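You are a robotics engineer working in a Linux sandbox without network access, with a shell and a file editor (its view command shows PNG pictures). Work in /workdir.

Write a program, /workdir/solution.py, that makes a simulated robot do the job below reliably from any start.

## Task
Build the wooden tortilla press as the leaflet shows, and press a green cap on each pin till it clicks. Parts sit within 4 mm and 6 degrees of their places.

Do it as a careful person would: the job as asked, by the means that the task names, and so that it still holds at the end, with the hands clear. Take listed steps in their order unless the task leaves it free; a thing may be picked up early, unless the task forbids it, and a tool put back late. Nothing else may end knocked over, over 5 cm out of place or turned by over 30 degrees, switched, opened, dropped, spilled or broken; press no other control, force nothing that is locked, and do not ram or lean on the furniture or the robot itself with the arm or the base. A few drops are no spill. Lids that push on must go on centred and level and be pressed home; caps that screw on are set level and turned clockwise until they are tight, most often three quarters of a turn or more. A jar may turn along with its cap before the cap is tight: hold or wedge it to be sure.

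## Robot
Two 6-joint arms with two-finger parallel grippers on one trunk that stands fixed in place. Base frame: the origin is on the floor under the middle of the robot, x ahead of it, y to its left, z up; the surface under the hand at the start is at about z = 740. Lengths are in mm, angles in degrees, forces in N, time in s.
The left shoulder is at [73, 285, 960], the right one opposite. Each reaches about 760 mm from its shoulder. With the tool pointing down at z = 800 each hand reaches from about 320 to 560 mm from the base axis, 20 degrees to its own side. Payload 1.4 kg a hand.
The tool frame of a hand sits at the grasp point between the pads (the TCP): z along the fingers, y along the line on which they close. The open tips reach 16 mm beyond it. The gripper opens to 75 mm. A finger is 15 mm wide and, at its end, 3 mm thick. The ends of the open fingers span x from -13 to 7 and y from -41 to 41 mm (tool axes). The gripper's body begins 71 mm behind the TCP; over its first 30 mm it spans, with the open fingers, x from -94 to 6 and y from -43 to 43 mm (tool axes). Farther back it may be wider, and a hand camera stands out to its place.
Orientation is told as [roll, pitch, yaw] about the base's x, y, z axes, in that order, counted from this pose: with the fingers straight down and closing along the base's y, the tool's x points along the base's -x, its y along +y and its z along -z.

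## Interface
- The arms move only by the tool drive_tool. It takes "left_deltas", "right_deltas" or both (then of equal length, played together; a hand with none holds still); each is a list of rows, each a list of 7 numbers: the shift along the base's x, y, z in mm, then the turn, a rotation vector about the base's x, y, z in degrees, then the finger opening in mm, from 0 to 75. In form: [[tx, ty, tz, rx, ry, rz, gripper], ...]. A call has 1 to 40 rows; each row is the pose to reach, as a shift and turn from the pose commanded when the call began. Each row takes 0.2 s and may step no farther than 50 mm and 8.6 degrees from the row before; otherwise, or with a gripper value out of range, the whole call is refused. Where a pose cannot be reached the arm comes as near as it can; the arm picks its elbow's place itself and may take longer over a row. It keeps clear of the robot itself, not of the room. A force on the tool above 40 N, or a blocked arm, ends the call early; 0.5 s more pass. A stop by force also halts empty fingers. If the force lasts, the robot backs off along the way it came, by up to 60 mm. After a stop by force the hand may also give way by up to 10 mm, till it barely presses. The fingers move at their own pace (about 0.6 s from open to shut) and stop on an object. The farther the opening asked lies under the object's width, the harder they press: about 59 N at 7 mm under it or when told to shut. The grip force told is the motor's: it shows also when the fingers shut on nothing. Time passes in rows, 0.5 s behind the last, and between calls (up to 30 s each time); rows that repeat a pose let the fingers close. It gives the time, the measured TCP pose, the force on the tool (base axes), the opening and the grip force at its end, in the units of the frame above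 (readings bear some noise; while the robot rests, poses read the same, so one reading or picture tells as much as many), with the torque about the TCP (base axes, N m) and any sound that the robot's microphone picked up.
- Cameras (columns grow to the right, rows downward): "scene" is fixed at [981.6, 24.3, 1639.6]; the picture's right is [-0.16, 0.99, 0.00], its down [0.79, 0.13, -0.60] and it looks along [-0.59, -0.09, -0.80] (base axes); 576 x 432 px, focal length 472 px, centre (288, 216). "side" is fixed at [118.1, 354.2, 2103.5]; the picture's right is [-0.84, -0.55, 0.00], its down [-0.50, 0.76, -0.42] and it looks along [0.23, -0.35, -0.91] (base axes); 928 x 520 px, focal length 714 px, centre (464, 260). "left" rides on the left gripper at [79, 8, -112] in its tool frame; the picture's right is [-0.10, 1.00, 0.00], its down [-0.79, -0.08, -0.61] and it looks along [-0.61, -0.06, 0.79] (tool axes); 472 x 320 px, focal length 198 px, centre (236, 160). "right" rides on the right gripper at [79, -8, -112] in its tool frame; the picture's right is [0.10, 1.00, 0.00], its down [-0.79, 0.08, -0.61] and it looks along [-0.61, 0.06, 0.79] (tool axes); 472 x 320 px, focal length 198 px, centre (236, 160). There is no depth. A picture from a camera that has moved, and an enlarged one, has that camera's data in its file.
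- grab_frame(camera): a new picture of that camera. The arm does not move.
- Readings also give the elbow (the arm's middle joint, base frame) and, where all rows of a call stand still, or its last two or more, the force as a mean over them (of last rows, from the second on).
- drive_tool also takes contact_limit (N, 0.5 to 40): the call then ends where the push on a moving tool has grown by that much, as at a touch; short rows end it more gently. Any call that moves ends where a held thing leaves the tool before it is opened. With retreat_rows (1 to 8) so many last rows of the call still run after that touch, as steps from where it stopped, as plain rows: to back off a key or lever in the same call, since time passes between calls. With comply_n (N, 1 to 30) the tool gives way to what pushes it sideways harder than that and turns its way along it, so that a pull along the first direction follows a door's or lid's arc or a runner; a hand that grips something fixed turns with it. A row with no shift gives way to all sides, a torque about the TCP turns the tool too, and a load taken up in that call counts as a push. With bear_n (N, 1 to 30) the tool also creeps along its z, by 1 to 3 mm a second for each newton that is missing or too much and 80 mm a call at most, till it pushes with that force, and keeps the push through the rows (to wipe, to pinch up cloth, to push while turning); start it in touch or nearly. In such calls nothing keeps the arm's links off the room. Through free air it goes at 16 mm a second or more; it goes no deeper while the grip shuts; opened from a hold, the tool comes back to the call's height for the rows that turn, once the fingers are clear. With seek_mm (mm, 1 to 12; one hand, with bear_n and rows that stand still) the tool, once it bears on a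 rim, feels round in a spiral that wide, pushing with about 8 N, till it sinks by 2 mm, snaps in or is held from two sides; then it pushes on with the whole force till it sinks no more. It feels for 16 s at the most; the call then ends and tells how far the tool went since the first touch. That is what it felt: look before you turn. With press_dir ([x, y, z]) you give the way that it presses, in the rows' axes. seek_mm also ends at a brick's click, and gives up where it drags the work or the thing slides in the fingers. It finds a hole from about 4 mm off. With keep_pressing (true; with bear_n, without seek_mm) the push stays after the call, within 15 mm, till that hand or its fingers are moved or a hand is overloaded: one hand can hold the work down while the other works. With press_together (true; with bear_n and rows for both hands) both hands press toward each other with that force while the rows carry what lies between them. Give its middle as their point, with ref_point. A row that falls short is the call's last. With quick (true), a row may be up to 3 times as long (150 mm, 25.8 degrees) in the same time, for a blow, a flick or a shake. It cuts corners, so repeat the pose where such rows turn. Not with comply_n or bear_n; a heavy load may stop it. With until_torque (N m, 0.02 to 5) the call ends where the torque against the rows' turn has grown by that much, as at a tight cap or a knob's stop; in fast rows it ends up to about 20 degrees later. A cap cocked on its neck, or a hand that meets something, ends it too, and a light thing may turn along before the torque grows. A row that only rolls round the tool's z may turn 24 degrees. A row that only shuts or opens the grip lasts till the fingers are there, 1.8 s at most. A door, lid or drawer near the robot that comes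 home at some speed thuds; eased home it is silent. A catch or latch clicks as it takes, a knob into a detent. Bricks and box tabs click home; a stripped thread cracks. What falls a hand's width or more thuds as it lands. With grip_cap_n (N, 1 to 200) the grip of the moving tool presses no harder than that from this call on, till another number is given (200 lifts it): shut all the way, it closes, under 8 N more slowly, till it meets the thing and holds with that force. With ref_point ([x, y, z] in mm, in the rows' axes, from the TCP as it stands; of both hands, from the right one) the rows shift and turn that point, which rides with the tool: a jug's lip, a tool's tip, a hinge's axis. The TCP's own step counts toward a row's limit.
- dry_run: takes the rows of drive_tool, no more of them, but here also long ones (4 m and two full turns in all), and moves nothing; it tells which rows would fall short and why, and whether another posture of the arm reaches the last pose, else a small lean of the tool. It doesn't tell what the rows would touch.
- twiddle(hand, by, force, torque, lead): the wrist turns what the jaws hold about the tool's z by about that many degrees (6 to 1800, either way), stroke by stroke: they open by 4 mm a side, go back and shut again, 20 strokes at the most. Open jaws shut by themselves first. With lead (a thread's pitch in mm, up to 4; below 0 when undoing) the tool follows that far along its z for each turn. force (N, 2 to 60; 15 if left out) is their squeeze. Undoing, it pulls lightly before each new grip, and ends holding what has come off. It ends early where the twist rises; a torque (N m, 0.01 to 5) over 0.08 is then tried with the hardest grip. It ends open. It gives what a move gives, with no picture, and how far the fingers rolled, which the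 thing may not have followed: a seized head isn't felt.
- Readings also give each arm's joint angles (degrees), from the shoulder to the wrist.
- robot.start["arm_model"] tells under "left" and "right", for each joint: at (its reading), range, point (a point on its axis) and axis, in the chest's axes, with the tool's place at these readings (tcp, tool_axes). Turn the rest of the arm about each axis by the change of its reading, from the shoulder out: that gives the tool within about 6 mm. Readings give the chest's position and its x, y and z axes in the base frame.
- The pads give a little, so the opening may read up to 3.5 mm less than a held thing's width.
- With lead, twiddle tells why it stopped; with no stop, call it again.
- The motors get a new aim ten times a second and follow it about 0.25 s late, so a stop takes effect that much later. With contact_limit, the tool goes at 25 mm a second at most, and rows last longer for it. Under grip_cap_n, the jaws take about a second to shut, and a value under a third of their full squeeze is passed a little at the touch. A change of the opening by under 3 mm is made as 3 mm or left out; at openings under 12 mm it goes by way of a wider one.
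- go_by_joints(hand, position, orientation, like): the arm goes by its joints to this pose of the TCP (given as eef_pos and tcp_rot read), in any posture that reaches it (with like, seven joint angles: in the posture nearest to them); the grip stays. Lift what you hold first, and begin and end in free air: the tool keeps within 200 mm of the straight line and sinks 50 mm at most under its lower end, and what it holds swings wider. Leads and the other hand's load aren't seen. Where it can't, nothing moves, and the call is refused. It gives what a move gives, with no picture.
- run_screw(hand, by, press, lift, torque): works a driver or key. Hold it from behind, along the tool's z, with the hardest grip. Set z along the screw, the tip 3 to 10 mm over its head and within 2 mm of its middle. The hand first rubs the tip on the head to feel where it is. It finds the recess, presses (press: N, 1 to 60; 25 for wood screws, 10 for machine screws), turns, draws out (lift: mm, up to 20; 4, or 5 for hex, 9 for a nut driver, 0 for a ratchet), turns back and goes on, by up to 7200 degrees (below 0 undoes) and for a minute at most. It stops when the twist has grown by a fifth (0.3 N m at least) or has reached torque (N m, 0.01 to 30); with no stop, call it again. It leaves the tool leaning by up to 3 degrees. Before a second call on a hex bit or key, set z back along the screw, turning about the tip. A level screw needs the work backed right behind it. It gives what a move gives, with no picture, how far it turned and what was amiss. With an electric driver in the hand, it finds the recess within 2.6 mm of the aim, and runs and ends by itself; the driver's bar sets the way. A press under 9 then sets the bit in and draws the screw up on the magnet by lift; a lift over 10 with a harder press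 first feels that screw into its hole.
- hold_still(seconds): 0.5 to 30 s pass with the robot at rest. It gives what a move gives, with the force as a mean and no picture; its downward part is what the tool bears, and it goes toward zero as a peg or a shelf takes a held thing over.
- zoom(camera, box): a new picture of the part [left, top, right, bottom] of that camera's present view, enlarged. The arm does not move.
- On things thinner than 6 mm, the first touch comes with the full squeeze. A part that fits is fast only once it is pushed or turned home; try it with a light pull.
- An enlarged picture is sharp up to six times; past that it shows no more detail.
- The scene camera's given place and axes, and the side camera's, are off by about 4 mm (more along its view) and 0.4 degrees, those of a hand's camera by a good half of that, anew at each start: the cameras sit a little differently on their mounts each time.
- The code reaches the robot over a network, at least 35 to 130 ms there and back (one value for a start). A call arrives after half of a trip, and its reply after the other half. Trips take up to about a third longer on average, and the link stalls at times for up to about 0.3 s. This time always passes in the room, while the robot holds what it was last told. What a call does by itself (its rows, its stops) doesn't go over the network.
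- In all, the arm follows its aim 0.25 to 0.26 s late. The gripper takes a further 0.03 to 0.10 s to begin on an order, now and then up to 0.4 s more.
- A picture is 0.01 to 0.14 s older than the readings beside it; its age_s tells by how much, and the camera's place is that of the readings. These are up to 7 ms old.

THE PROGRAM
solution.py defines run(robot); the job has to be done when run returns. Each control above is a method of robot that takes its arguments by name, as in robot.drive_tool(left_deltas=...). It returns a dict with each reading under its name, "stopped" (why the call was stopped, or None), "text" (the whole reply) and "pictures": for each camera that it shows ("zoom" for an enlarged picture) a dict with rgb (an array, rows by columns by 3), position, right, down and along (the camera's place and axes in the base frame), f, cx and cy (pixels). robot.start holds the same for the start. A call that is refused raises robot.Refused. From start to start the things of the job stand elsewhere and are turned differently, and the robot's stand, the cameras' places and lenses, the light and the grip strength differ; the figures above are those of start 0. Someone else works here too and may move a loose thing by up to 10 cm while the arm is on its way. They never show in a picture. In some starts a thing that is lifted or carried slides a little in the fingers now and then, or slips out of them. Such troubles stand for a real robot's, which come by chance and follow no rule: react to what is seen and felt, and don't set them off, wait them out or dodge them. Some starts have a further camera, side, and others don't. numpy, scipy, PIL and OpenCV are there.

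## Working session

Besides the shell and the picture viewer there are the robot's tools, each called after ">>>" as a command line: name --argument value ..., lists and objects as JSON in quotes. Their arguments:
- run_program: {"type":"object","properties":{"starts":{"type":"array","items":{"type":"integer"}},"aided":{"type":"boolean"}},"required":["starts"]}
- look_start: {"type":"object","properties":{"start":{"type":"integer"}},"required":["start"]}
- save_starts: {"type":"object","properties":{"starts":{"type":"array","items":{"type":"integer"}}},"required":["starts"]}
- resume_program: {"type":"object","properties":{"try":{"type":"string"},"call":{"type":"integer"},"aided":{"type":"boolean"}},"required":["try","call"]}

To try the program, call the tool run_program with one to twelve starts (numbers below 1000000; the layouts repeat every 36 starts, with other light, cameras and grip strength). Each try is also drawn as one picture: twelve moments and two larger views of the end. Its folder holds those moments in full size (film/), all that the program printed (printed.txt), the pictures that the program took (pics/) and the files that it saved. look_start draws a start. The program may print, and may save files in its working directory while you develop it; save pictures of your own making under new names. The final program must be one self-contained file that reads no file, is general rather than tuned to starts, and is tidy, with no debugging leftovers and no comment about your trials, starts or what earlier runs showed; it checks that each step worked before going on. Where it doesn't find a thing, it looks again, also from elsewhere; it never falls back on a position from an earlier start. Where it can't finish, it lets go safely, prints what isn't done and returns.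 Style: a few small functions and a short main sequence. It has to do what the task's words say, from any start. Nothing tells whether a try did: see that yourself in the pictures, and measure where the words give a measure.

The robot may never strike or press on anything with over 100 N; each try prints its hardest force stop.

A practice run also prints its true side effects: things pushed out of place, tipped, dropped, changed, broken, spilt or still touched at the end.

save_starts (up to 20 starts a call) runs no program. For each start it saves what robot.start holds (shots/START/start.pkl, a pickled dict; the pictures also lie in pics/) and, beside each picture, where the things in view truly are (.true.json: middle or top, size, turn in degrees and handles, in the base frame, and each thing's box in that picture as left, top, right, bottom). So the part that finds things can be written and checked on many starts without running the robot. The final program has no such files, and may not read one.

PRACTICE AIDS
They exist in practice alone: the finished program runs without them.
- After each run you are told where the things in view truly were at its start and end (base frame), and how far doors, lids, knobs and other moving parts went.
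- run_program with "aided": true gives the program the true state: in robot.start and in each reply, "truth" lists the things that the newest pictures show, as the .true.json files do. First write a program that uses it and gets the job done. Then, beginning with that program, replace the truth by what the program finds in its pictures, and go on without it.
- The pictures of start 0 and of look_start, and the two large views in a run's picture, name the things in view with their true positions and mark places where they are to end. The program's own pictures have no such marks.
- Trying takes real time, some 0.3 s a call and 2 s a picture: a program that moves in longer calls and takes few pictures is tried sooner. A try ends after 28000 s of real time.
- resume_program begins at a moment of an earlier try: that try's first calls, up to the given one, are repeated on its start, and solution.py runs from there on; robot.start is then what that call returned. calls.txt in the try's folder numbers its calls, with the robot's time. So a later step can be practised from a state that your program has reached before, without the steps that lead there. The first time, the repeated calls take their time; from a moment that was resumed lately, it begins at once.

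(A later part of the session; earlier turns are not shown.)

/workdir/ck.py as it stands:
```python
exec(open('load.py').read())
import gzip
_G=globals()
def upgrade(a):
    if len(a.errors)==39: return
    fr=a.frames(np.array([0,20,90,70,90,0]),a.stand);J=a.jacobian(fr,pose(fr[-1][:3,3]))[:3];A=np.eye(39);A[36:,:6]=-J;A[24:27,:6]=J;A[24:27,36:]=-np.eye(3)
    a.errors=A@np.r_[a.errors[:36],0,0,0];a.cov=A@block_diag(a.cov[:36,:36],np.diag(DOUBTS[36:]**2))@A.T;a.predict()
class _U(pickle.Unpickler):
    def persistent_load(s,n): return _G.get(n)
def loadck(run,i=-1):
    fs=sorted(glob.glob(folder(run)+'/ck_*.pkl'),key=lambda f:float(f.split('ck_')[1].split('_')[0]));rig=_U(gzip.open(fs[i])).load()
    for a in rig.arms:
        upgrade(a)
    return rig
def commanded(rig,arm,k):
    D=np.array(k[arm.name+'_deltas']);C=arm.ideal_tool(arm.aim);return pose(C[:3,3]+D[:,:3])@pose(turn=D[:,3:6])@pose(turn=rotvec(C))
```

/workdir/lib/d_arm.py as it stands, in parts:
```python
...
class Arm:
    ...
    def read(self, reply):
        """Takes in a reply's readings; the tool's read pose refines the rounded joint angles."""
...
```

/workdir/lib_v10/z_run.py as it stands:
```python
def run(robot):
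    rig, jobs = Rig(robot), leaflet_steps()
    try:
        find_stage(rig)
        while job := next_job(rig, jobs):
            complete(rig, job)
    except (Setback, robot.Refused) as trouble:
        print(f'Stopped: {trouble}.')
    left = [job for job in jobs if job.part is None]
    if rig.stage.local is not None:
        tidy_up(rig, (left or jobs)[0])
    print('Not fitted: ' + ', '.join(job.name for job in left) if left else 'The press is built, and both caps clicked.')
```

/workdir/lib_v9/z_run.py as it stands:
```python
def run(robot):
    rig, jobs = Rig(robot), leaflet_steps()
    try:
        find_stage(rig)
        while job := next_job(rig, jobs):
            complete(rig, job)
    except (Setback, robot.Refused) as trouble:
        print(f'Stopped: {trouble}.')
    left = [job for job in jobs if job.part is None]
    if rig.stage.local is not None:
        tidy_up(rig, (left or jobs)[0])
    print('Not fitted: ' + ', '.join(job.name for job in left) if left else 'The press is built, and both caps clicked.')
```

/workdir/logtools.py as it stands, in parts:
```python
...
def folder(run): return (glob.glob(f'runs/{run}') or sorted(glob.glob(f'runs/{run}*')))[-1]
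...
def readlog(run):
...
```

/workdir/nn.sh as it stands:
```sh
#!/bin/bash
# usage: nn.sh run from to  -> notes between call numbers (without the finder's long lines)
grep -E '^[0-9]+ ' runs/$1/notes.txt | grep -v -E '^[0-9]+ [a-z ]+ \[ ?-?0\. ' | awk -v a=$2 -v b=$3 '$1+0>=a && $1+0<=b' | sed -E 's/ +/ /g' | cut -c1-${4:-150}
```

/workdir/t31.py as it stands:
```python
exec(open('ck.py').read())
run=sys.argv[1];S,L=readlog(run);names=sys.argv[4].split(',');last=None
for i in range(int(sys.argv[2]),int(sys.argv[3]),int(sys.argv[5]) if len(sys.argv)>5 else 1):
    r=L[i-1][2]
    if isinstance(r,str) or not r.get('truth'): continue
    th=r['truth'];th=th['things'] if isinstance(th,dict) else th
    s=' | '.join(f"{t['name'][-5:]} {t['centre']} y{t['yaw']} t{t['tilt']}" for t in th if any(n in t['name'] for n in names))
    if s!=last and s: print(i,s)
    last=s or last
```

>>> resume_program --try "052_start198" --call 581 --aided true

```text
start 198: the program ran to its end; ended at 1351 s after 247 calls; force stops 0; side effects: none; picture: runs/053_start198/film.png
truly, at the start (base frame, mm): short post middle [618.0, -101.0, 747.0], turned 87.0 degrees; short post middle [310.0, 298.0, 789.0], turned 95.0 degrees; tall post middle [237.0, 136.0, 802.0], turned 178.0 degrees; tall post middle [292.0, 200.0, 802.0], turned -69.0 degrees; press lid middle [427.0, 590.0, 775.0], turned -90.0 degrees; press lever middle [261.0, 372.0, 764.0], turned 94.0 degrees; hinge pin middle [385.0, 95.0, 762.0], turned -90.0 degrees; hinge pin middle [385.0, 25.0, 762.0], turned -90.0 degrees; pin cap middle [287.0, 95.0, 762.0], turned -90.0 degrees; pin cap middle [287.0, 25.0, 762.0], turned -90.0 degrees; folded teal t-shirt middle [363.0, -268.0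, 771.0], turned -89.0 degrees; folded white t-shirt middle [361.0, -265.0, 750.0], turned -91.0 degrees; tortilla press work board middle [377.0, 305.0, 753.0], turned -90.0 degrees; press bed middle [442.0, 305.0, 766.0], turned -90.0 degrees; yellow t-shirt middle [610.0, -251.0, 768.0], its own corners (two of the hem, then the upper outer ends) [[547.0, -233.0, 742.0], [576.0, -320.0, 742.0], [606.0, -347.0, 741.0], [566.0, -169.0, 741.0]], the middle of its top edge [710.0, -272.0, 742.0], 20% lying open
truly, at the end (base frame, mm): short post middle [411.0, 420.0, 793.0], turned -86.0 degrees; short post middle [454.0, 423.0, 794.0], turned 94.0 degrees; tall post middle [427.0, 197.0, 806.0], turned -86.0 degrees; tall post middle [471.0, 199.0, 806.0], turned -86.0 degrees; press lid middle [440.0, 335.0, 803.0], turned -86.0 degrees; press lever middle [441.0, 321.0, 838.0], turned -86.0 degrees; hinge pin middle [447.0, 198.0, 838.0], turned -87.0 degrees; hinge pin middle [431.0, 422.0, 812.0], turned -85.0 degrees; pin cap middle [489.0, 200.0, 838.0], turned -87.0 degrees; pin cap middle [305.0, 20.0, 762.0], turned -86.0 degrees; folded teal t-shirt middle [343.0, -307.0, 771.0], turned -98.0 degrees; folded white t-shirt middle [341.0, -310.0, 750.0], turned -101.0 degrees; tortilla press work board middle [375.0, 305.0, 753.0], turned -86.0 degrees; press bed middle [441.0, 310.0, 766.0], turned -86.0 degrees
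side camera masked
cap: stopped in row 9 (right hand): the arm was blocked; the commanded pose is now the measured one
cap: stopped in row 8 (right hand): the arm was blocked; the commanded pose is now the measured one
cap: stopped in row 7 (right hand): the arm was blocked; the commanded pose is now the measured one
cap: stopped in row 7 (right hand): the arm was blocked; the commanded pose is now the measured one
cap: the cap is not where it should be
cap: the cap is not where it should be
cap: no way to take the cap
cap: no way to take the cap
cap: no way to take the cap
cap: no way to take the cap
GAVE UP the cap could not be fitted
```

>>> resume_program --try "052_start193" --call 219 --aided true

```text
start 193: the program ran to its end; ended at 1325 s after 949 calls; force stops 0; side effects: none; picture: runs/054_start193/film.png
truly, at the start (base frame, mm): short post middle [333.0, -228.0, 789.0], turned -10.0 degrees; short post middle [291.0, 108.0, 789.0], turned -151.0 degrees; tall post middle [379.0, 146.0, 802.0], turned 86.0 degrees; tall post middle [281.0, -170.0, 802.0], turned -97.0 degrees; press lid middle [529.0, 434.0, 775.0], turned 159.0 degrees; press lever middle [279.0, 283.0, 764.0], turned -91.0 degrees; hinge pin middle [435.0, -55.0, 762.0], turned -90.0 degrees; hinge pin middle [435.0, -125.0, 762.0], turned -90.0 degrees; pin cap middle [336.0, -55.0, 762.0], turned -90.0 degrees; pin cap middle [336.0, -125.0, 762.0], turned -90.0 degrees; tortilla press work board middle [427.0, 155.0, 753.0], turned -90.0 degrees; press bed middle [492.0, 155.0, 766.0], turned -90.0 degrees; folded teal t-shirt middle [413.0, -418.0, 771.0], turned -89.0 degrees; folded white t-shirt middle [411.0, -415.0, 750.0], turned -91.0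 degrees
truly, at the end (base frame, mm): short post middle [471.0, 266.0, 794.0], turned 90.0 degrees; short post middle [515.0, 267.0, 794.0], turned -90.0 degrees; tall post middle [515.0, 42.0, 806.0], turned 90.0 degrees; tall post middle [471.0, 42.0, 806.0], turned -90.0 degrees; press lid middle [493.0, 178.0, 803.0], turned -90.0 degrees; press lever middle [494.0, 165.0, 838.0], turned -90.0 degrees; hinge pin middle [491.0, 267.0, 812.0], turned -87.0 degrees; hinge pin middle [492.0, 42.0, 838.0], turned -90.0 degrees; pin cap middle [533.0, 42.0, 838.0], turned -90.0 degrees; pin cap middle [533.0, 268.0, 813.0], turned -88.0 degrees; folded teal t-shirt middle [413.0, -418.0, 771.0], turned -89.0 degrees; folded white t-shirt middle [411.0, -415.0, 750.0], turned -91.0 degrees; tortilla press work board middle [427.0, 155.0, 753.0], turned -90.0 degrees; press bed middle [493.0, 155.0, 766.0], turned -90.0 degrees
```

>>> resume_program --try "052_start196" --call 225 --aided true

```text
start 196: the program ran to its end; ended at 948 s after 448 calls; force stops 0; side effects: none; picture: runs/055_start196/film.png
truly, at the start (base frame, mm): short post middle [489.0, -297.0, 789.0], turned 10.0 degrees; short post middle [581.0, -225.0, 789.0], turned -21.0 degrees; tall post middle [311.0, -294.0, 802.0], turned 155.0 degrees; tall post middle [495.0, -338.0, 802.0], turned 167.0 degrees; press lid middle [409.0, 341.0, 775.0], turned 162.0 degrees; press lever middle [316.0, 76.0, 764.0], turned 103.0 degrees; hinge pin middle [435.0, -155.0, 762.0], turned -90.0 degrees; hinge pin middle [435.0, -225.0, 762.0], turned -90.0 degrees; pin cap middle [336.0, -155.0, 762.0], turned -90.0 degrees; pin cap middle [336.0, -225.0, 762.0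], turned -90.0 degrees; tortilla press work board middle [427.0, 55.0, 753.0], turned -90.0 degrees; press bed middle [492.0, 55.0, 766.0], turned -90.0 degrees; folded teal t-shirt middle [413.0, -518.0, 771.0], turned -89.0 degrees; folded white t-shirt middle [411.0, -515.0, 750.0], turned -91.0 degrees
truly, at the end (base frame, mm): short post middle [471.0, 167.0, 793.0], turned 90.0 degrees; short post middle [515.0, 167.0, 793.0], turned -90.0 degrees; tall post middle [515.0, -58.0, 806.0], turned 90.0 degrees; tall post middle [471.0, -58.0, 806.0], turned -90.0 degrees; press lid middle [492.0, 80.0, 803.0], turned -90.0 degrees; press lever middle [494.0, 64.0, 838.0], turned -90.0 degrees; hinge pin middle [492.0, 168.0, 812.0], turned -90.0 degrees; hinge pin middle [492.0, -58.0, 838.0], turned -90.0 degrees; pin cap middle [533.0, 168.0, 812.0], turned -90.0 degrees; pin cap middle [534.0, -58.0, 838.0], turned -90.0 degrees; folded teal t-shirt middle [413.0, -518.0, 771.0], turned -89.0 degrees; folded white t-shirt middle [411.0, -515.0, 750.0], turned -91.0 degrees
lid: the lid is not where it should be
```

```bash
cd /workdir; ./nn.sh 053_start198 581 760 200 | grep -v "  slide\| slide " | cut -c1-170 | head -90; grep brace runs/053_start198/notes.txt
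```

```text
581 JOB cap (40.2, 112, 61.3) 0
588 width 35.7 [ 0.3 0.5 0.6 -0.1 0.1 0.3]
590 board [ 0.2 0. -0. 0. 0. -0. ] [-1.8 -4.4 -0. ] 0.87
592 board [ 0.1 -0. -0. 0. 0. 0. ] [-0.1 -0.3 0. ] 0.87
594 board [-0.3 -0.6 -0. 0. 0. -0.1] [-0.8 -0.4 0. ] 0.87
596 board [-2.9 -3.7 -0. 0. 0. -0.3] [-3.3 -3.1 0. ] 0.87
598 board [-3.9 -4.8 -0. 0. 0. -0.4] [-1.5 -1.4 -0. ] 0.87
600 board [-4.5 -5.4 -0. 0. 0. -0.5] [-0.8 -0.7 -0. ] 0.87
602 board [-5. -6. -0. 0. 0. -0.6] [-0.8 -0.6 0. ] 0.87
604 board [-5.4 -6.4 -0. 0. 0. -0.6] [-0.5 -0.6 -0. ] 0.88
606 board [-13.1 -16.9 -0. 0. 0. -1.3] [ -9.5 -10.2 0. ] 0.83
608 board [-21.3 -28.3 -0. 0. 0. -2.2] [-11.4 -11.9 -0. ] 0.69
609 STOPPED stopped in row 9 (right hand): the arm was blocked; the commanded pose is now the measured one ['time: 907.4', "right joints allow a turn about the tool's z o
611 board [-24.6 -31.6 -0. 0. 0. -2.5] [-2.8 -1.9 0. ] 0.66
611 SETBACK stopped in row 9 (right hand): the arm was blocked; the commanded pose is now the measured one
611 JOB cap (40.2, 112, 61.3) 1
621 width 35.7 [-1.5 0.2 -0.3 -0.1 -0.2 -0.1]
623 board [-24.7 -31.9 -0. 0. 0. -2.5] [-1.8 -4.9 -0. ] 0.66
625 board [-24.7 -31.9 -0. 0. 0. -2.5] [ 0. -0.2 -0. ] 0.66
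627 board [-24.8 -32. -0. 0. 0. -2.6] [-0. -0.1 0. ] 0.66
629 board [-24.8 -32. -0. 0. 0. -2.5] [-0.1 -0.1 -0. ] 0.67
631 board [-25. -32.2 -0. 0. 0. -2.6] [-0.2 -0.1 0. ] 0.66
632 STOPPED stopped in row 8 (right hand): the arm was blocked; the commanded pose is now the measured one ['time: 943.1', "right joints allow a turn about the tool's z o
634 board [-25. -32.1 -0. 0. 0. -2.6] [1.4 3.6 0. ] 0.66
634 SETBACK stopped in row 8 (right hand): the arm was blocked; the commanded pose is now the measured one
634 JOB cap (40.2, 112, 61.3) 2
643 width 35.7 [-0.2 0.5 -0.2 0. -0.1 -0. ]
645 board [-25. -32.1 -0. 0. 0. -2.6] [-1.9 -5. -0. ] 0.66
647 board [-25.1 -32.2 -0. 0. 0. -2.6] [ 0.1 -0.3 -0. ] 0.66
649 board [-25.1 -32.2 -0. 0. 0. -2.6] [-0.1 0. -0. ] 0.67
651 board [-25.2 -32.3 -0. 0. 0. -2.6] [-0.1 0. -0. ] 0.66
653 board [-25.2 -32.4 -0. 0. 0. -2.6] [-0.1 -0.2 0. ] 0.66
655 board [-25.3 -32.5 -0. 0. 0. -2.6] [-0.1 -0.2 -0. ] 0.66
657 board [-36.7 -49. -0. 0. 0. -3.6] [-14.2 -15.3 0. ] 0.63
659 board [-49.1 -66. -0. 0. 0. -4.7] [-16.2 -17.9 -0. ] 0.63
663 board [-49.1 -66.1 -0. 0. 0. -4.7] [0. 0. 0.] 0.63
669 width 35.7 [-0.9 0.4 -0.9 -0.1 -0.1 0.2]
671 board [-49.2 -66. -0. 0. 0. -4.7] [-1.9 -4.8 -0. ] 0.64
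673 board [-49.2 -66.2 -0. 0. 0. -4.7] [-0.1 -0.1 -0. ] 0.64
675 board [-49.2 -66.3 -0. 0. 0. -4.7] [ 0.1 -0.2 -0. ] 0.63
677 board [-49.2 -66.3 -0. 0. 0. -4.7] [-0.1 -0. -0. ] 0.63
679 board [-49.3 -66.3 -0. 0. 0. -4.7] [-0.1 -0.1 -0. ] 0.63
681 board [-49.3 -66.4 -0. 0. 0. -4.7] [ 0. -0.1 -0. ] 0.63
682 STOPPED stopped in row 7 (right hand): the arm was blocked; the commanded pose is now the measured one ['time: 1021.5', "right joints allow a turn about the tool's z 
684 board [-49.4 -66.5 -0. 0. 0. -4.7] [1.6 3.5 0. ] 0.63
684 SETBACK stopped in row 7 (right hand): the arm was blocked; the commanded pose is now the measured one
684 JOB cap (40.2, 112, 61.3) 3
693 width 35.7 [-0.2 -0.2 -0.1 0. -0.2 0.1]
695 board [-49.5 -66.6 -0. 0. 0. -4.7] [-2. -4.9 -0. ] 0.63
697 board [-49.5 -66.6 -0. 0. 0. -4.7] [-0. -0.2 0. ] 0.63
699 board [-49.5 -66.7 -0. 0. 0. -4.7] [-0.1 -0.2 -0. ] 0.62
701 board [-49.7 -66.7 -0. 0. 0. -4.7] [ 0. -0.1 -0. ] 0.63
703 board [-49.5 -66.8 -0. 0. 0. -4.7] [-0.1 -0. 0. ] 0.61
705 board [-49.7 -67. -0. 0. 0. -4.7] [-0.2 0.1 0. ] 0.63
706 STOPPED stopped in row 7 (right hand): the arm was blocked; the commanded pose is now the measured one ['time: 1062.7', "right joints allow a turn about the tool's z 
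708 board [-55.5 -75.2 -0. 0. 0. -5.2] [-5. -4.8 0. ] 0.62
708 SETBACK stopped in row 7 (right hand): the arm was blocked; the commanded pose is now the measured one
708 JOB cap (40.2, 112, 61.3) 4
711 plan cap 7.9 0 [(0, 0, 3), (4, 0, 3)] 11
711 plan cap 63.99 0 [(0, 0, 3), (3, 0, 3)] 34
711 plan cap 18.91 0 [(0, 1, 3), (143, 1, 3), (143, 0, 11), (22, 0, 11)] 182
714 sounded [-0.1 -0.6 -0.5 0. 0.2 0. ] [0.6 0.9 0.8 0.2 0.2 0.2] -98.5 -98.5 597
714 confirm cap 0.1 174 [-0.9 0.2 -0.2 -0.5 -0.2 0.4] [1.3 0.4 2.3 2.3 2.4 2. ]
714 again cap 0.48 171 [ 21.4 -12.1 4.9 6.6 -30.1 6.9] [0.1 0.1 0.1 0.1 0.1 0.1 0.1 0. 0.2 0.1 0.1 0. 0.1 0.1 0.1 0.1 0.1 0.1 0. 0. 0.1 0. 0.1 0.1 0.1 0. 0.1 0.1 0. 0.2 0
714 SETBACK the cap is not where it should be
714 JOB cap (40.2, 112, 61.3) 5
720 plan cap 7.58 0 [(0, 0, 199), (7, 0, 199)] 13
720 plan cap 63.66 0 [(0, 0, 199), (6, 0, 199)] 34
720 plan cap 63.66 0 [(0, 0, 199), (6, 0, 199)] 34
724 restless [-0.9 -0.2 -2.2]
727 sounded [-0.9 1.6 -0.7 -0. -0. -0.5] [0.7 1. 0.9 0.2 0.2 0.2] -21.09 -21.09 652
727 confirm cap 0.17 194 [ 1.8 -1.4 -3.8 3.3 -0.2 -1.3] [1.5 2. 1.9 1.8 1.8 2. ]
727 again cap 0.42 150 [ 8.5 12. -12.2 17.2 -10.1 22. ] [0.2 0. 0.3 0.1 0. 0. 0. 0. 0. 0.1 0.2 0.2 0. 0.1 0. 0.1 0. 0.1 0. 0.2 0.2 0.2 0. 0.2 0.3 0.1 0.2 0. 0. 0.1 0. 0. 
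727 SETBACK the cap is not where it should be
727 JOB cap (40.2, 112, 61.3) 6
740 width 35.7 [ 1.4 -0.4 1.2 0.3 -0.2 0.3]
742 board [-55.6 -75.3 -0. 0. 0. -5.2] [-2.5 -3.2 -0. ] 0.62
744 board [-55.6 -75.3 -0. 0. 0. -5.2] [ 0.1 -0.2 0. ] 0.61
746 board [-55.7 -75.5 -0. 0. 0. -5.2] [-0. -0.1 -0. ] 0.62
748 board [-59.6 -80.1 -0. 0. 0. -5.6] [-5.2 -4.9 -0. ] 0.62
750 board [-64.2 -86.4 -0. 0. 0. -6. ] [-6. -6.3 0. ] 0.63
752 board [-69.7 -93.4 -0. 0. 0. -6.5] [-7.1 -6.8 0. ] 0.63
756 board [-69.7 -93.3 -0. 0. 0. -6.4] [0. 0. 0.] 0.61
```

```bash
cd /workdir && grep -E "SETBACK|CHECKPOINT" runs/054_start193/notes.txt runs/055_start196/notes.txt | cut -c1-120; ./nn.sh 054_start193 219 420 100 | grep -E "step|lined|sideways|miss|plan"
```

```text
runs/054_start193/notes.txt:270 CHECKPOINT lid 344.9
runs/054_start193/notes.txt:318 CHECKPOINT pin 402.6
runs/054_start193/notes.txt:994 CHECKPOINT lever 1013.8
runs/054_start193/notes.txt:1040 CHECKPOINT pin 1085.4
runs/054_start193/notes.txt:1102 CHECKPOINT cap 1194.2
runs/054_start193/notes.txt:1164 CHECKPOINT cap 1309.3
runs/055_start196/notes.txt:229 SETBACK the lid is not where it should be
runs/055_start196/notes.txt:335 CHECKPOINT lid 427.6
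runs/055_start196/notes.txt:375 CHECKPOINT pin 485.6
runs/055_start196/notes.txt:495 CHECKPOINT lever 636.4
runs/055_start196/notes.txt:534 CHECKPOINT pin 685.4
runs/055_start196/notes.txt:587 CHECKPOINT cap 786.9
runs/055_start196/notes.txt:671 CHECKPOINT cap 936.8
219 plan lid 4.4 0 [(0, 0, 49), (1, 0, 49)] 2
229 plan lid 4.08 0 [(0, 0, 54), (1, 0, 54)] 2
243 step [ 2.1 -0.7 27. -0.2 0. -0.1]
248 step [ 0.9 0.7 16.5 -0.6 -0.3 0. ]
249 step [ 0.2 1. 6.5 0.1 -0.1 0.2]
250 step [ 2. -0.3 2.5 -0.3 -0.6 0.2]
251 step [ 1.9 0.1 2.5 -0.2 -0.5 0.1]
257 lined up [ 0.2 0.2 5.1 -0. -0. 0.3] [ 0. -0. 0.]
258 step [ 2.6 -0.3 2. -0.3 -0.6 0. ]
259 step [ 1.4 -0.3 1.8 -0.2 -0.4 0. ]
263 sideways [-0.1 0.2 -2.9]
269 miss lid [-0.1 -0.2 1.3 -0.7 1. 0.3]
270 plan pin 4.62 0 [(0, 0, 60), (15, 0, 60)] 39
270 plan pin 4.71 0 [(0, 0, 60), (15, 0, 60)] 34
282 plan pin 3.84 0 [(0, 0, 112), (15, 0, 112)] 2
292 lined up [-74. -0.3 -0.5 -0. 0.3 0.1] [0. 0. 0.]
293 step [-69.2 -0.7 2.2 0.3 0.8 0.3]
294 step [-68.4 -0.9 2.9 0.8 -1.2 0.6]
302 lined up [-70.5 0.7 0.4 -0.2 0.5 -0.6] [-0. 0. -0.4]
303 step [-61.7 0.2 -1.3 -0.2 0.4 -0.3]
304 step [-53.3 -0.8 -0.7 0.1 0.2 -0.1]
305 step [-45.5 -1.1 -0.1 0.2 0.3 -0.2]
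306 step [-37.3 -0.7 -0.2 -0. 0.1 -0.1]
307 step [-28.5 -1. -0.1 0.3 0.1 -0. ]
308 step [-19. -0.4 -0. 0.2 0.2 -0.1]
309 step [-9.6 -0.6 -0.2 0.1 0.1 -0.1]
310 step [ 0.3 -0.6 -0.3 0.2 0.2 -0.1]
310 sideways [-0.3 -0.3 -0.5]
317 miss pin [-1. -0.7 -1. -0. -0.6 -0.3]
318 plan lever 4.22 0 [(0, 0, 13), (1, 0, 13)] 2
328 plan lever 3.52 0 [(0, 0, 108), (1, 0, 108)] 2
344 lined up [-0.1 0.6 33.1 -0. 0. -0.2] [ 0. -0. 0.]
349 step [-0.2 -0.3 30.1 0. 0.1 -0.3]
354 step [-0.2 -0.5 28.8 0.4 0.1 -0.3]
363 lined up [-0.1 0.2 32.2 -0.3 -0.1 0. ] [0.3 0.1 0. ]
368 step [ 2. -1.4 29. -0.5 0.2 -0.1]
373 step [ 1. -0.2 19.6 -0.1 0.5 -0.3]
374 step [-0.5 0.7 8.9 0.2 0.6 -0.2]
375 step [-0.2 1.6 3.7 0.5 -0.4 0.3]
376 step [ 1.2 -1.1 3.9 -0.3 -0.5 -0.1]
388 lined up [ 0.1 -1.2 7.6 0.6 -0. -0.2] [-0.5 -0.1 -0. ]
389 step [ 0.2 -0.1 4.4 0.3 -0.4 -0. ]
390 step [-0.3 0.1 2.9 0.4 -0.3 -0. ]
394 sideways [ 0.4 -0.1 -4.1]
399 miss lever [0.5 0.8 4.7 0.8 1.6 0.5]
399 miss lever [0.5 0.8 4.7 0.8 1.6 0.5]
415 miss lever [ 0.7 0.6 2.4 -0.1 11.4 0.2]
415 miss lever [ 0.7 0.6 2.4 -0.1 11.4 0.2]
415 plan lever 4.87 0 [(0, 0, 16), (1, 0, 16)] 2
```

```bash
cd /workdir && ./nn.sh 054_start193 394 994 100 | grep -E "sideways|miss|plan|JOB|lined" | cut -c1-90 | head -70; python3 t31.py 054_start193 376 430 'lid,lever,tall' 3 | cut -c1-220
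```

```text
394 sideways [ 0.4 -0.1 -4.1]
399 miss lever [0.5 0.8 4.7 0.8 1.6 0.5]
399 miss lever [0.5 0.8 4.7 0.8 1.6 0.5]
399 JOB lever (0, 11.5, 86) 1
415 miss lever [ 0.7 0.6 2.4 -0.1 11.4 0.2]
415 miss lever [ 0.7 0.6 2.4 -0.1 11.4 0.2]
415 plan lever 4.87 0 [(0, 0, 16), (1, 0, 16)] 2
426 plan lever 3.48 0 [(0, 0, 108), (1, 0, 108)] 2
443 lined up [-0.3 -0.1 35.3 0.7 0. 0. ] [ 0. -0. 0.]
462 lined up [-0.8 1.6 32.6 -0.1 0.2 -0.1] [-0.6 1.9 0. ]
475 lined up [-1.6 1.3 34.1 0.2 0.2 0. ] [-1.5 0.7 0. ]
490 lined up [-1.3 0.4 33.7 0.3 0.2 -0.1] [-1.9 0.8 0. ]
507 lined up [-0.9 -0. 31.4 0. -0.1 -0.4] [-1.4 0.3 -0. ]
524 sideways [ 1.4 -0.5 -4.8]
530 miss lever [-0.3 0. 3.5 -0.2 4.4 0.6]
530 miss lever [-0.3 0. 3.5 -0.2 4.4 0.6]
530 JOB lever (0, 11.5, 86) 2
546 miss lever [-0.6 0.5 2.4 -0.1 10.1 0.2]
546 miss lever [-0.6 0.5 2.4 -0.1 10.1 0.2]
546 plan lever 5.01 0 [(0, 0, 60), (2, 0, 60)] 2
558 plan lever 3.64 0 [(0, 0, 108), (2, 0, 108)] 2
569 lined up [ 0.5 0.4 -33.8 -0.3 -0.4 -0.1] [ 0. -0. 0.]
591 lined up [ 1.4 1.2 -35.6 -0.3 0.3 -0.4] [-0.9 1.1 0. ]
618 sideways [ 0.4 -0.6 -4.4]
624 miss lever [ 0.9 0.1 4.2 -1.2 0.6 0.9]
624 miss lever [ 0.9 0.1 4.2 -1.2 0.6 0.9]
624 JOB lever (0, 11.5, 86) 3
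630 miss lever [0.2 0.7 1.2 0.5 8.5 0.2]
630 miss lever [0.2 0.7 1.2 0.5 8.5 0.2]
630 plan lever 5.05 0 [(0, 0, 16), (1, 0, 16)] 2
641 plan lever 3.79 0 [(0, 0, 108), (1, 0, 108)] 2
655 lined up [ 0.1 0.2 32.5 0.2 0.3 -0.3] [ 0. -0. 0.]
677 lined up [-0.5 1.2 35.6 0.6 -0.2 -0.1] [-1. 1.1 0. ]
694 sideways [ 0.4 0.4 -3.4]
700 miss lever [ 0.2 -0.4 3.4 0.3 1.8 0.7]
700 miss lever [ 0.2 -0.4 3.4 0.3 1.8 0.7]
700 JOB lever (0, 11.5, 86) 4
715 miss lever [-0.6 -0.2 2. -0.4 10.3 0.4]
715 miss lever [-0.6 -0.2 2. -0.4 10.3 0.4]
715 plan lever 5.3 0 [(0, 0, 7), (1, 0, 7)] 2
727 plan lever 3.58 0 [(0, 0, 108), (1, 0, 108)] 2
742 lined up [ 0.5 -0.4 33.7 -0.1 -0.2 -0.1] [ 0. -0. 0.]
761 lined up [-0.6 1.1 32.7 0. 0.1 -0. ] [-0.8 1.3 0. ]
783 lined up [-1. 2.7 35.5 0.4 0.1 -0.1] [-1.4 1.7 -0. ]
800 sideways [ 0.4 -1.4 -4.1]
807 miss lever [-0.9 1.6 2.6 -0.1 6. 0.6]
807 miss lever [-0.9 1.6 2.6 -0.1 6. 0.6]
807 JOB lever (0, 11.5, 86) 5
813 miss lever [-0.4 2. 1.5 0.4 9.1 0.5]
813 miss lever [-0.4 2. 1.5 0.4 9.1 0.5]
813 plan lever 5.02 0 [(0, 0, 7), (1, 0, 7)] 2
824 plan lever 3.55 0 [(0, 0, 108), (1, 0, 108)] 2
841 lined up [ 0.3 -0.1 34.6 0.3 0.1 -0.1] [ 0. -0. 0.]
863 lined up [-1. 1. 35.6 0.3 0.1 -0.2] [-0.8 1.1 0. ]
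879 lined up [-1.9 0.5 33.2 0.4 0.1 -0.2] [-1.4 0.3 0. ]
901 lined up [-2.1 1.6 32.9 0.8 0.2 -0.3] [-2.6 1.7 0. ]
914 lined up [-0.5 -0.6 33.9 0.1 -0.3 -0.3] [-0.5 -0.2 0. ]
936 lined up [-3.1 1.3 34.8 -0. 0.5 -0.4] [-1.9 1.9 0. ]
953 lined up [ 0.2 1.2 35.4 0.2 -0.3 -0. ] [0. 1.2 0. ]
969 lined up [-1.2 0.8 33.8 0.4 0.3 0.3] [-0.7 0.8 0. ]
986 sideways [ 1.2 -0.5 -0. ]
993 miss lever [-1. 0.2 0.6 0.3 1.4 0. ]
994 JOB pin (-0.8, -112, 86.3) 0
994 plan pin 4.65 0 [(0, 0, 61), (13, 0, 61)] 46
376  post [514.0, 42.0, 806.0] y90.0 t0 |  post [470.0, 43.0, 806.0] y-90.0 t0 | s lid [493.0, 178.0, 803.0] y-90.0 t0 | lever [492.0, 165.0, 870.0] y-90.0 t1
379  post [514.0, 42.0, 806.0] y90.0 t0 |  post [469.0, 43.0, 806.0] y-90.0 t1 | s lid [493.0, 178.0, 803.0] y-90.0 t0 | lever [490.0, 166.0, 863.0] y-90.0 t1
385  post [514.0, 42.0, 806.0] y90.0 t0 |  post [470.0, 43.0, 806.0] y-90.0 t0 | s lid [493.0, 178.0, 803.0] y-90.0 t0 | lever [492.0, 167.0, 843.0] y-90.0 t1
388  post [514.0, 42.0, 806.0] y90.0 t0 |  post [469.0, 43.0, 806.0] y-90.0 t1 | s lid [493.0, 178.0, 803.0] y-90.0 t0 | lever [490.0, 167.0, 846.0] y-90.0 t0
391  post [514.0, 42.0, 806.0] y90.0 t0 |  post [470.0, 43.0, 806.0] y-90.0 t1 | s lid [493.0, 178.0, 803.0] y-90.0 t0 | lever [490.0, 167.0, 846.0] y-90.0 t0
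394  post [514.0, 42.0, 806.0] y90.0 t0 |  post [470.0, 43.0, 806.0] y-90.0 t0 | s lid [493.0, 178.0, 803.0] y-90.0 t0 | lever [491.0, 167.0, 843.0] y-90.0 t0
397  post [514.0, 42.0, 806.0] y90.0 t0 |  post [470.0, 43.0, 806.0] y-90.0 t0 | s lid [493.0, 178.0, 803.0] y-90.0 t0 | lever [492.0, 167.0, 843.0] y-90.0 t1
403  post [515.0, 42.0, 806.0] y90.0 t1 |  post [470.0, 43.0, 806.0] y-90.0 t0 | s lid [493.0, 178.0, 803.0] y-90.0 t0 | lever [493.0, 167.0, 840.0] y-90.0 t10
421  post [514.0, 42.0, 806.0] y90.0 t0 |  post [470.0, 43.0, 806.0] y-90.0 t0 | s lid [493.0, 178.0, 803.0] y-90.0 t0 | lever [491.0, 167.0, 876.0] y-90.0 t11
424  post [514.0, 42.0, 806.0] y90.0 t0 |  post [470.0, 43.0, 806.0] y-90.0 t0 | s lid [493.0, 178.0, 803.0] y-90.0 t0 | lever [496.0, 167.0, 876.0] y-90.0 t1
```

```bash
cd /workdir && cat > t97.py <<'E'
exec(open('ck.py').read())
run=sys.argv[1];S,L=readlog(run);names=sys.argv[4].split(',');last=None;first=int(open(folder(run)+'/notes.txt').readline().split()[0]) if S['time']>.3 else 0
for i in range(int(sys.argv[2]),min(first+len(L),int(sys.argv[3])),int(sys.argv[5]) if len(sys.argv)>5 else 1):
    r=L[i-1-first][2]
    if isinstance(r,str) or not r.get('truth'): continue
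    th=r['truth'];th=th['things'] if isinstance(th,dict) else th
    s=' | '.join(f"{t['name'][-5:]} {[int(x) for x in t['centre']]} y{t.get('yaw')} t{t.get('tilt')}" for t in th if any(n in t['name'] for n in names))
    if s!=last and s: print(i,s)
    last=s or last
E
cp t97.py t31.py; python3 t31.py 053_start198 590 830 'cap,shirt,bed' 4 | cut -c1-250;python3 t31.py 054_start193 376 430 'lid,lever,tall' 3 | cut -c1-220
```

```text
590 n cap [483, 192, 838] y-90.0 t90 | n cap [287, 25, 762] y-90.0 t90 | s bed [443, 305, 766] y-90.0 t0 | shirt [610, -251, 768] yNone tNone | shirt [361, -265, 750] y-91.0 t0 | shirt [363, -268, 771] y-89.0 t0
594 n cap [483, 191, 838] y-90.0 t90 | n cap [286, 24, 762] y-90.0 t90 | s bed [442, 304, 766] y-90.0 t0 | shirt [610, -251, 768] yNone tNone | shirt [361, -265, 750] y-91.0 t0 | shirt [363, -268, 771] y-89.0 t0
598 n cap [479, 187, 838] y-90.0 t90 | n cap [281, 21, 762] y-91.0 t90 | s bed [439, 300, 766] y-90.0 t0 | shirt [610, -251, 768] yNone tNone | shirt [361, -265, 750] y-91.0 t0 | shirt [363, -268, 771] y-89.0 t0
602 n cap [477, 185, 838] y-90.0 t90 | n cap [279, 21, 762] y-91.0 t90 | s bed [438, 299, 766] y-90.0 t0 | shirt [610, -251, 768] yNone tNone | shirt [361, -265, 750] y-91.0 t0 | shirt [363, -268, 771] y-89.0 t0
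606 n cap [468, 174, 838] y-91.0 t90 | n cap [267, 12, 762] y-91.0 t90 | s bed [430, 288, 766] y-91.0 t0 | shirt [610, -251, 768] yNone tNone | shirt [361, -265, 750] y-91.0 t0 | shirt [363, -268, 771] y-89.0 t0
610 n cap [454, 159, 838] y-92.0 t90 | n cap [250, 1, 762] y-93.0 t90 | s bed [418, 273, 766] y-92.0 t0 | shirt [361, -265, 750] y-91.0 t0 | shirt [363, -268, 771] y-89.0 t0 | shirt [610, -251, 768] yNone tNone
626 n cap [454, 158, 838] y-92.0 t90 | n cap [250, 1, 762] y-93.0 t90 | s bed [418, 273, 766] y-92.0 t0 | shirt [361, -265, 750] y-91.0 t0 | shirt [363, -268, 771] y-89.0 t0 | shirt [610, -251, 768] yNone tNone
630 n cap [453, 158, 838] y-92.0 t90 | n cap [250, 1, 762] y-93.0 t90 | s bed [418, 273, 766] y-92.0 t0 | shirt [361, -265, 750] y-91.0 t0 | shirt [363, -268, 771] y-89.0 t0 | shirt [610, -251, 768] yNone tNone
634 n cap [453, 158, 838] y-92.0 t90 | n cap [249, 0, 762] y-93.0 t90 | s bed [418, 273, 766] y-92.0 t0 | shirt [361, -265, 750] y-91.0 t0 | shirt [363, -268, 771] y-89.0 t0 | shirt [610, -251, 768] yNone tNone
646 n cap [453, 158, 838] y-92.0 t90 | n cap [249, 0, 762] y-93.0 t90 | s bed [417, 273, 766] y-93.0 t0 | shirt [361, -265, 750] y-91.0 t0 | shirt [363, -268, 771] y-89.0 t0 | shirt [610, -251, 768] yNone tNone
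650 n cap [453, 158, 838] y-92.0 t90 | n cap [249, 0, 762] y-93.0 t90 | s bed [417, 272, 766] y-93.0 t0 | shirt [361, -265, 750] y-91.0 t0 | shirt [363, -268, 771] y-89.0 t0 | shirt [610, -251, 768] yNone tNone
654 n cap [453, 158, 838] y-93.0 t90 | n cap [249, 0, 762] y-93.0 t90 | s bed [417, 272, 766] y-93.0 t0 | shirt [361, -265, 750] y-91.0 t0 | shirt [363, -268, 771] y-89.0 t0 | shirt [610, -251, 768] yNone tNone
658 n cap [425, 123, 838] y-95.0 t90 | n cap [216, -27, 762] y-95.0 t90 | s bed [394, 239, 766] y-95.0 t0 | shirt [361, -265, 750] y-91.0 t0 | shirt [363, -268, 771] y-89.0 t0 | shirt [610, -251, 768] yNone tNone
670 n cap [425, 123, 838] y-95.0 t90 | n cap [215, -27, 762] y-95.0 t90 | s bed [393, 239, 766] y-95.0 t0 | shirt [361, -265, 750] y-91.0 t0 | shirt [363, -268, 771] y-89.0 t0 | shirt [610, -251, 768] yNone tNone
682 n cap [424, 123, 838] y-95.0 t90 | n cap [215, -27, 762] y-95.0 t90 | s bed [393, 238, 766] y-95.0 t0 | shirt [361, -265, 750] y-91.0 t0 | shirt [363, -268, 771] y-89.0 t0 | shirt [610, -251, 768] yNone tNone
698 n cap [424, 123, 838] y-95.0 t90 | n cap [215, -28, 762] y-95.0 t90 | s bed [393, 238, 766] y-95.0 t0 | shirt [361, -265, 750] y-91.0 t0 | shirt [363, -268, 771] y-89.0 t0 | shirt [610, -251, 768] yNone tNone
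702 n cap [424, 122, 838] y-95.0 t90 | n cap [215, -28, 762] y-95.0 t90 | s bed [393, 238, 766] y-95.0 t0 | shirt [361, -265, 750] y-91.0 t0 | shirt [363, -268, 771] y-89.0 t0 | shirt [610, -251, 768] yNone tNone
706 n cap [417, 114, 838] y-96.0 t90 | n cap [207, -34, 762] y-95.0 t90 | s bed [387, 230, 766] y-95.0 t0 | shirt [360, -270, 750] y-93.0 t0 | shirt [362, -272, 771] y-91.0 t0 | shirt [610, -251, 768] yNone tNone
714 n cap [417, 114, 838] y-96.0 t90 | n cap [207, -34, 762] y-95.0 t90 | shirt [360, -270, 750] y-93.0 t0 | shirt [362, -272, 771] y-91.0 t0 | s bed [387, 230, 766] y-95.0 t0
718 n cap [417, 114, 838] y-96.0 t90 | n cap [207, -34, 762] y-95.0 t90 | shirt [362, -272, 771] y-91.0 t0 | shirt [360, -270, 750] y-93.0 t0 | s bed [387, 230, 766] y-95.0 t0
722 n cap [417, 114, 838] y-96.0 t90 | n cap [207, -34, 762] y-95.0 t90 | shirt [360, -270, 750] y-93.0 t0 | shirt [362, -272, 771] y-91.0 t0 | s bed [387, 230, 766] y-95.0 t0 | shirt [610, -251, 768] yNone tNone
730 n cap [417, 114, 838] y-96.0 t90 | n cap [207, -34, 762] y-95.0 t90 | shirt [362, -272, 771] y-91.0 t0 | s bed [387, 230, 766] y-95.0 t0 | shirt [360, -270, 750] y-93.0 t0 | shirt [610, -251, 768] yNone tNone
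734 n cap [417, 114, 838] y-96.0 t90 | n cap [207, -34, 762] y-95.0 t90 | s bed [387, 230, 766] y-95.0 t0 | shirt [360, -270, 750] y-93.0 t0 | shirt [362, -272, 771] y-91.0 t0 | shirt [610, -251, 768] yNone tNone
742 n cap [417, 114, 838] y-96.0 t90 | n cap [206, -34, 762] y-95.0 t90 | s bed [387, 230, 766] y-95.0 t0 | shirt [360, -270, 750] y-93.0 t0 | shirt [361, -272, 771] y-91.0 t0 | shirt [610, -251, 768] yNone tNone
750 n cap [407, 102, 838] y-97.0 t90 | n cap [194, -43, 762] y-96.0 t90 | s bed [378, 218, 766] y-96.0 t0 | shirt [356, -282, 750] y-97.0 t0 | shirt [358, -280, 771] y-95.0 t0 | shirt [610, -251, 768] yNone tNone
754 n cap [401, 95, 838] y-97.0 t90 | n cap [187, -48, 762] y-97.0 t90 | s bed [373, 212, 766] y-96.0 t0 | shirt [353, -288, 750] y-100.0 t0 | shirt [355, -286, 771] y-97.0 t0 | shirt [610, -251, 768] yNone tNone
766 n cap [400, 95, 838] y-97.0 t90 | n cap [187, -48, 762] y-97.0 t90 | s bed [373, 212, 766] y-96.0 t0 | shirt [353, -289, 750] y-100.0 t0 | shirt [355, -286, 771] y-97.0 t0 | shirt [610, -251, 768] yNone tNone
770 n cap [400, 95, 838] y-97.0 t90 | n cap [186, -48, 762] y-97.0 t90 | s bed [373, 212, 766] y-96.0 t0 | shirt [353, -289, 750] y-100.0 t0 | shirt [355, -286, 771] y-97.0 t0 | shirt [610, -251, 768] yNone tNone
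774 n cap [391, 88, 838] y-98.0 t90 | n cap [176, -53, 762] y-97.0 t90 | s bed [365, 205, 766] y-97.0 t0 | shirt [349, -297, 750] y-100.0 t0 | shirt [351, -294, 771] y-98.0 t0 | shirt [610, -251, 768] yNone tNone
778 n cap [376, 76, 838] y-99.0 t90 | n cap [157, -60, 762] y-98.0 t90 | s bed [352, 193, 766] y-98.0 t0 | shirt [341, -310, 750] y-101.0 t0 | shirt [343, -307, 771] y-98.0 t0 | shirt [610, -251, 768] yNone tNone
786 n cap [376, 76, 838] y-99.0 t90 | n cap [157, -60, 762] y-98.0 t90 | s bed [352, 193, 766] y-98.0 t0 | shirt [343, -307, 771] y-98.0 t0 | shirt [341, -310, 750] y-101.0 t0 | shirt [610, -251, 768] yNone tNone
798 n cap [376, 76, 838] y-99.0 t90 | n cap [158, -60, 762] y-98.0 t90 | s bed [353, 194, 766] y-98.0 t0 | shirt [343, -307, 771] y-98.0 t0 | shirt [341, -310, 750] y-101.0 t0 | shirt [610, -251, 768] yNone tNone
802 n cap [403, 108, 838] y-97.0 t90 | n cap [192, -38, 762] y-96.0 t90 | s bed [374, 224, 766] y-96.0 t0 | shirt [343, -307, 771] y-98.0 t0 | shirt [341, -310, 750] y-101.0 t0 | shirt [610, -251, 768] yNone tNone
806 n cap [459, 185, 838] y-90.0 t90 | n cap [265, 16, 762] y-89.0 t90 | s bed [417, 298, 766] y-89.0 t0 | shirt [343, -307, 771] y-98.0 t0 | shirt [341, -310, 750] y-101.0 t0 | shirt [610, -251, 768] yNone tNone
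822 n cap [489, 200, 838] y-87.0 t90 | n cap [305, 20, 762] y-86.0 t90 | s bed [440, 310, 766] y-86.0 t0 | shirt [343, -307, 771] y-98.0 t0 | shirt [341, -310, 750] y-101.0 t0 | shirt [610, -251, 768] yNone tNone
826 n cap [489, 200, 838] y-87.0 t90 | n cap [305, 20, 762] y-86.0 t90 | s bed [441, 310, 766] y-86.0 t0 | shirt [343, -307, 771] y-98.0 t0 | shirt [341, -310, 750] y-101.0 t0 | shirt [610, -251, 768] yNone tNone
376  post [514, 43, 806] y90.0 t0 |  post [470, 43, 806] y-90.0 t0 | s lid [493, 178, 803] y-90.0 t0 | lever [493, 165, 840] y-90.0 t3
379  post [514, 43, 806] y90.0 t0 |  post [470, 43, 806] y-90.0 t0 | s lid [493, 178, 803] y-90.0 t0 | lever [492, 166, 846] y-90.0 t3
382  post [514, 43, 806] y90.0 t0 |  post [470, 43, 806] y-90.0 t1 | s lid [493, 178, 803] y-90.0 t0 | lever [492, 166, 846] y-90.0 t3
385  post [514, 43, 806] y90.0 t0 |  post [470, 43, 806] y-90.0 t1 | s lid [493, 178, 803] y-90.0 t0 | lever [491, 166, 844] y-90.0 t4
388  post [514, 43, 806] y90.0 t0 |  post [470, 43, 806] y-90.0 t0 | s lid [493, 178, 803] y-90.0 t0 | lever [491, 166, 845] y-90.0 t4
391  post [514, 43, 806] y90.0 t0 |  post [470, 43, 806] y-90.0 t1 | s lid [493, 178, 803] y-90.0 t0 | lever [491, 166, 842] y-90.0 t3
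397  post [514, 43, 806] y90.0 t1 |  post [470, 43, 806] y-90.0 t1 | s lid [493, 178, 803] y-90.0 t0 | lever [492, 167, 840] y-90.0 t11
424  post [514, 43, 806] y90.0 t0 |  post [470, 43, 806] y-90.0 t0 | s lid [493, 178, 803] y-90.0 t0 | lever [492, 167, 877] y-90.0 t11
427  post [514, 43, 806] y90.0 t0 |  post [470, 43, 806] y-90.0 t0 | s lid [493, 178, 803] y-90.0 t0 | lever [490, 167, 877] y-90.0 t1
```

```bash
cd /workdir && ls && wc -l lib/*.py && cat final.sh build.sh
```

```text
__pycache__
an1.py
an2.py
an3.py
an4.py
an5.py
an6.py
an7.py
build.sh
cache
cal0.pkl
cal1.pkl
cal2.pkl
cal4.pkl
cal_test.py
cams0.pkl
ck.py
devlog.py
dimfit.py
dims.py
dry.py
ed.py
final.sh
final_v1.py
grip.py
kin0.py
lib
lib_v1
lib_v10
lib_v2
lib_v3
lib_v4
lib_v5
lib_v6
lib_v7
lib_v8
lib_v9
load.py
logtools.py
lst.py
m.png
m1.png
mkviews.py
mkworld.py
mont.py
nn.sh
par.sh
par2.sh
pics
pics.py
rect.py
rp.py
runs
shots
showlog.py
solution.py
src
start0
t1.py
t10.py
t11.py
t12.py
t13.py
t14.py
t15.py
t16.py
t17.py
t18.py
t19.py
t2.py
t20.py
t21.py
t22.py
t23.py
t24.py
t25.py
t26.py
t27.py
t28.py
t29.py
t3.py
t30.py
t31.py
t32.py
t33.py
t34.py
t35.py
t36.py
t37.py
t38.py
t39.py
t4.py
t40.py
t41.py
t42.py
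t43.py
t44.py
t45.py
t46.py
t47.py
t48.py
t49.py
t5.py
t50.py
t51.py
t52.py
t53.py
t54.py
t55.py
t56.py
t57.py
t58.py
t59.py
t6.py
t60.py
t61.py
t62.py
t63.py
t64.py
t65.py
t66.py
t67.py
t68.py
t69.py
t7.py
t70.py
t71.py
t72.py
t73.py
t74.py
t75.py
t76.py
t77.py
t78.py
t79.py
t8.py
t80.py
t81.py
t82.py
t83.py
t84.py
t85.py
t86.py
t87.py
t88.py
t89.py
t9.py
t90.py
t91.py
t92.py
t93.py
t94.py
t95.py
t96.py
t97.py
views
vis0.py
vw.py
xa.py
xb.py
xc.py
xcommon.py
xd.py
xe.py
xf.py
xg.py
xh.py
xi.py
xj.py
xk.py
xm.py
xn.py
    77 lib/a_geometry.py
    86 lib/b2_parts.py
   118 lib/b_shapes.py
   189 lib/c_vision.py
   202 lib/d_arm.py
   111 lib/e_rig.py
   135 lib/f_motion.py
    81 lib/g_look.py
   225 lib/h_find.py
    72 lib/i_survey.py
   181 lib/j_plan.py
    85 lib/k_jobs.py
   165 lib/l_handle.py
   151 lib/m_cap.py
   104 lib/n_main.py
    12 lib/z_run.py
  1994 total
#!/bin/bash
# the final program: the library without its notes
cd /workdir && ./build.sh lib/z_run.py >/dev/null && grep -v "note(" solution.py > /tmp/s.py && cp /tmp/s.py solution.py && python3 -m py_compile solution.py && wc -l solution.py && (python3 -m pyflakes solution.py 2>/dev/null; awk 'length>130' solution.py | wc -l)
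#!/bin/bash
# usage: build.sh [extra files...]  -> solution.py
cd /workdir
cat lib/a_geometry.py lib/b_shapes.py lib/c_vision.py lib/b2_parts.py lib/d_arm.py lib/e_rig.py lib/f_motion.py lib/g_look.py $(ls lib/[h-y]_*.py 2>/dev/null) "$@" > solution.py
python3 -m py_compile solution.py && wc -l solution.py
```

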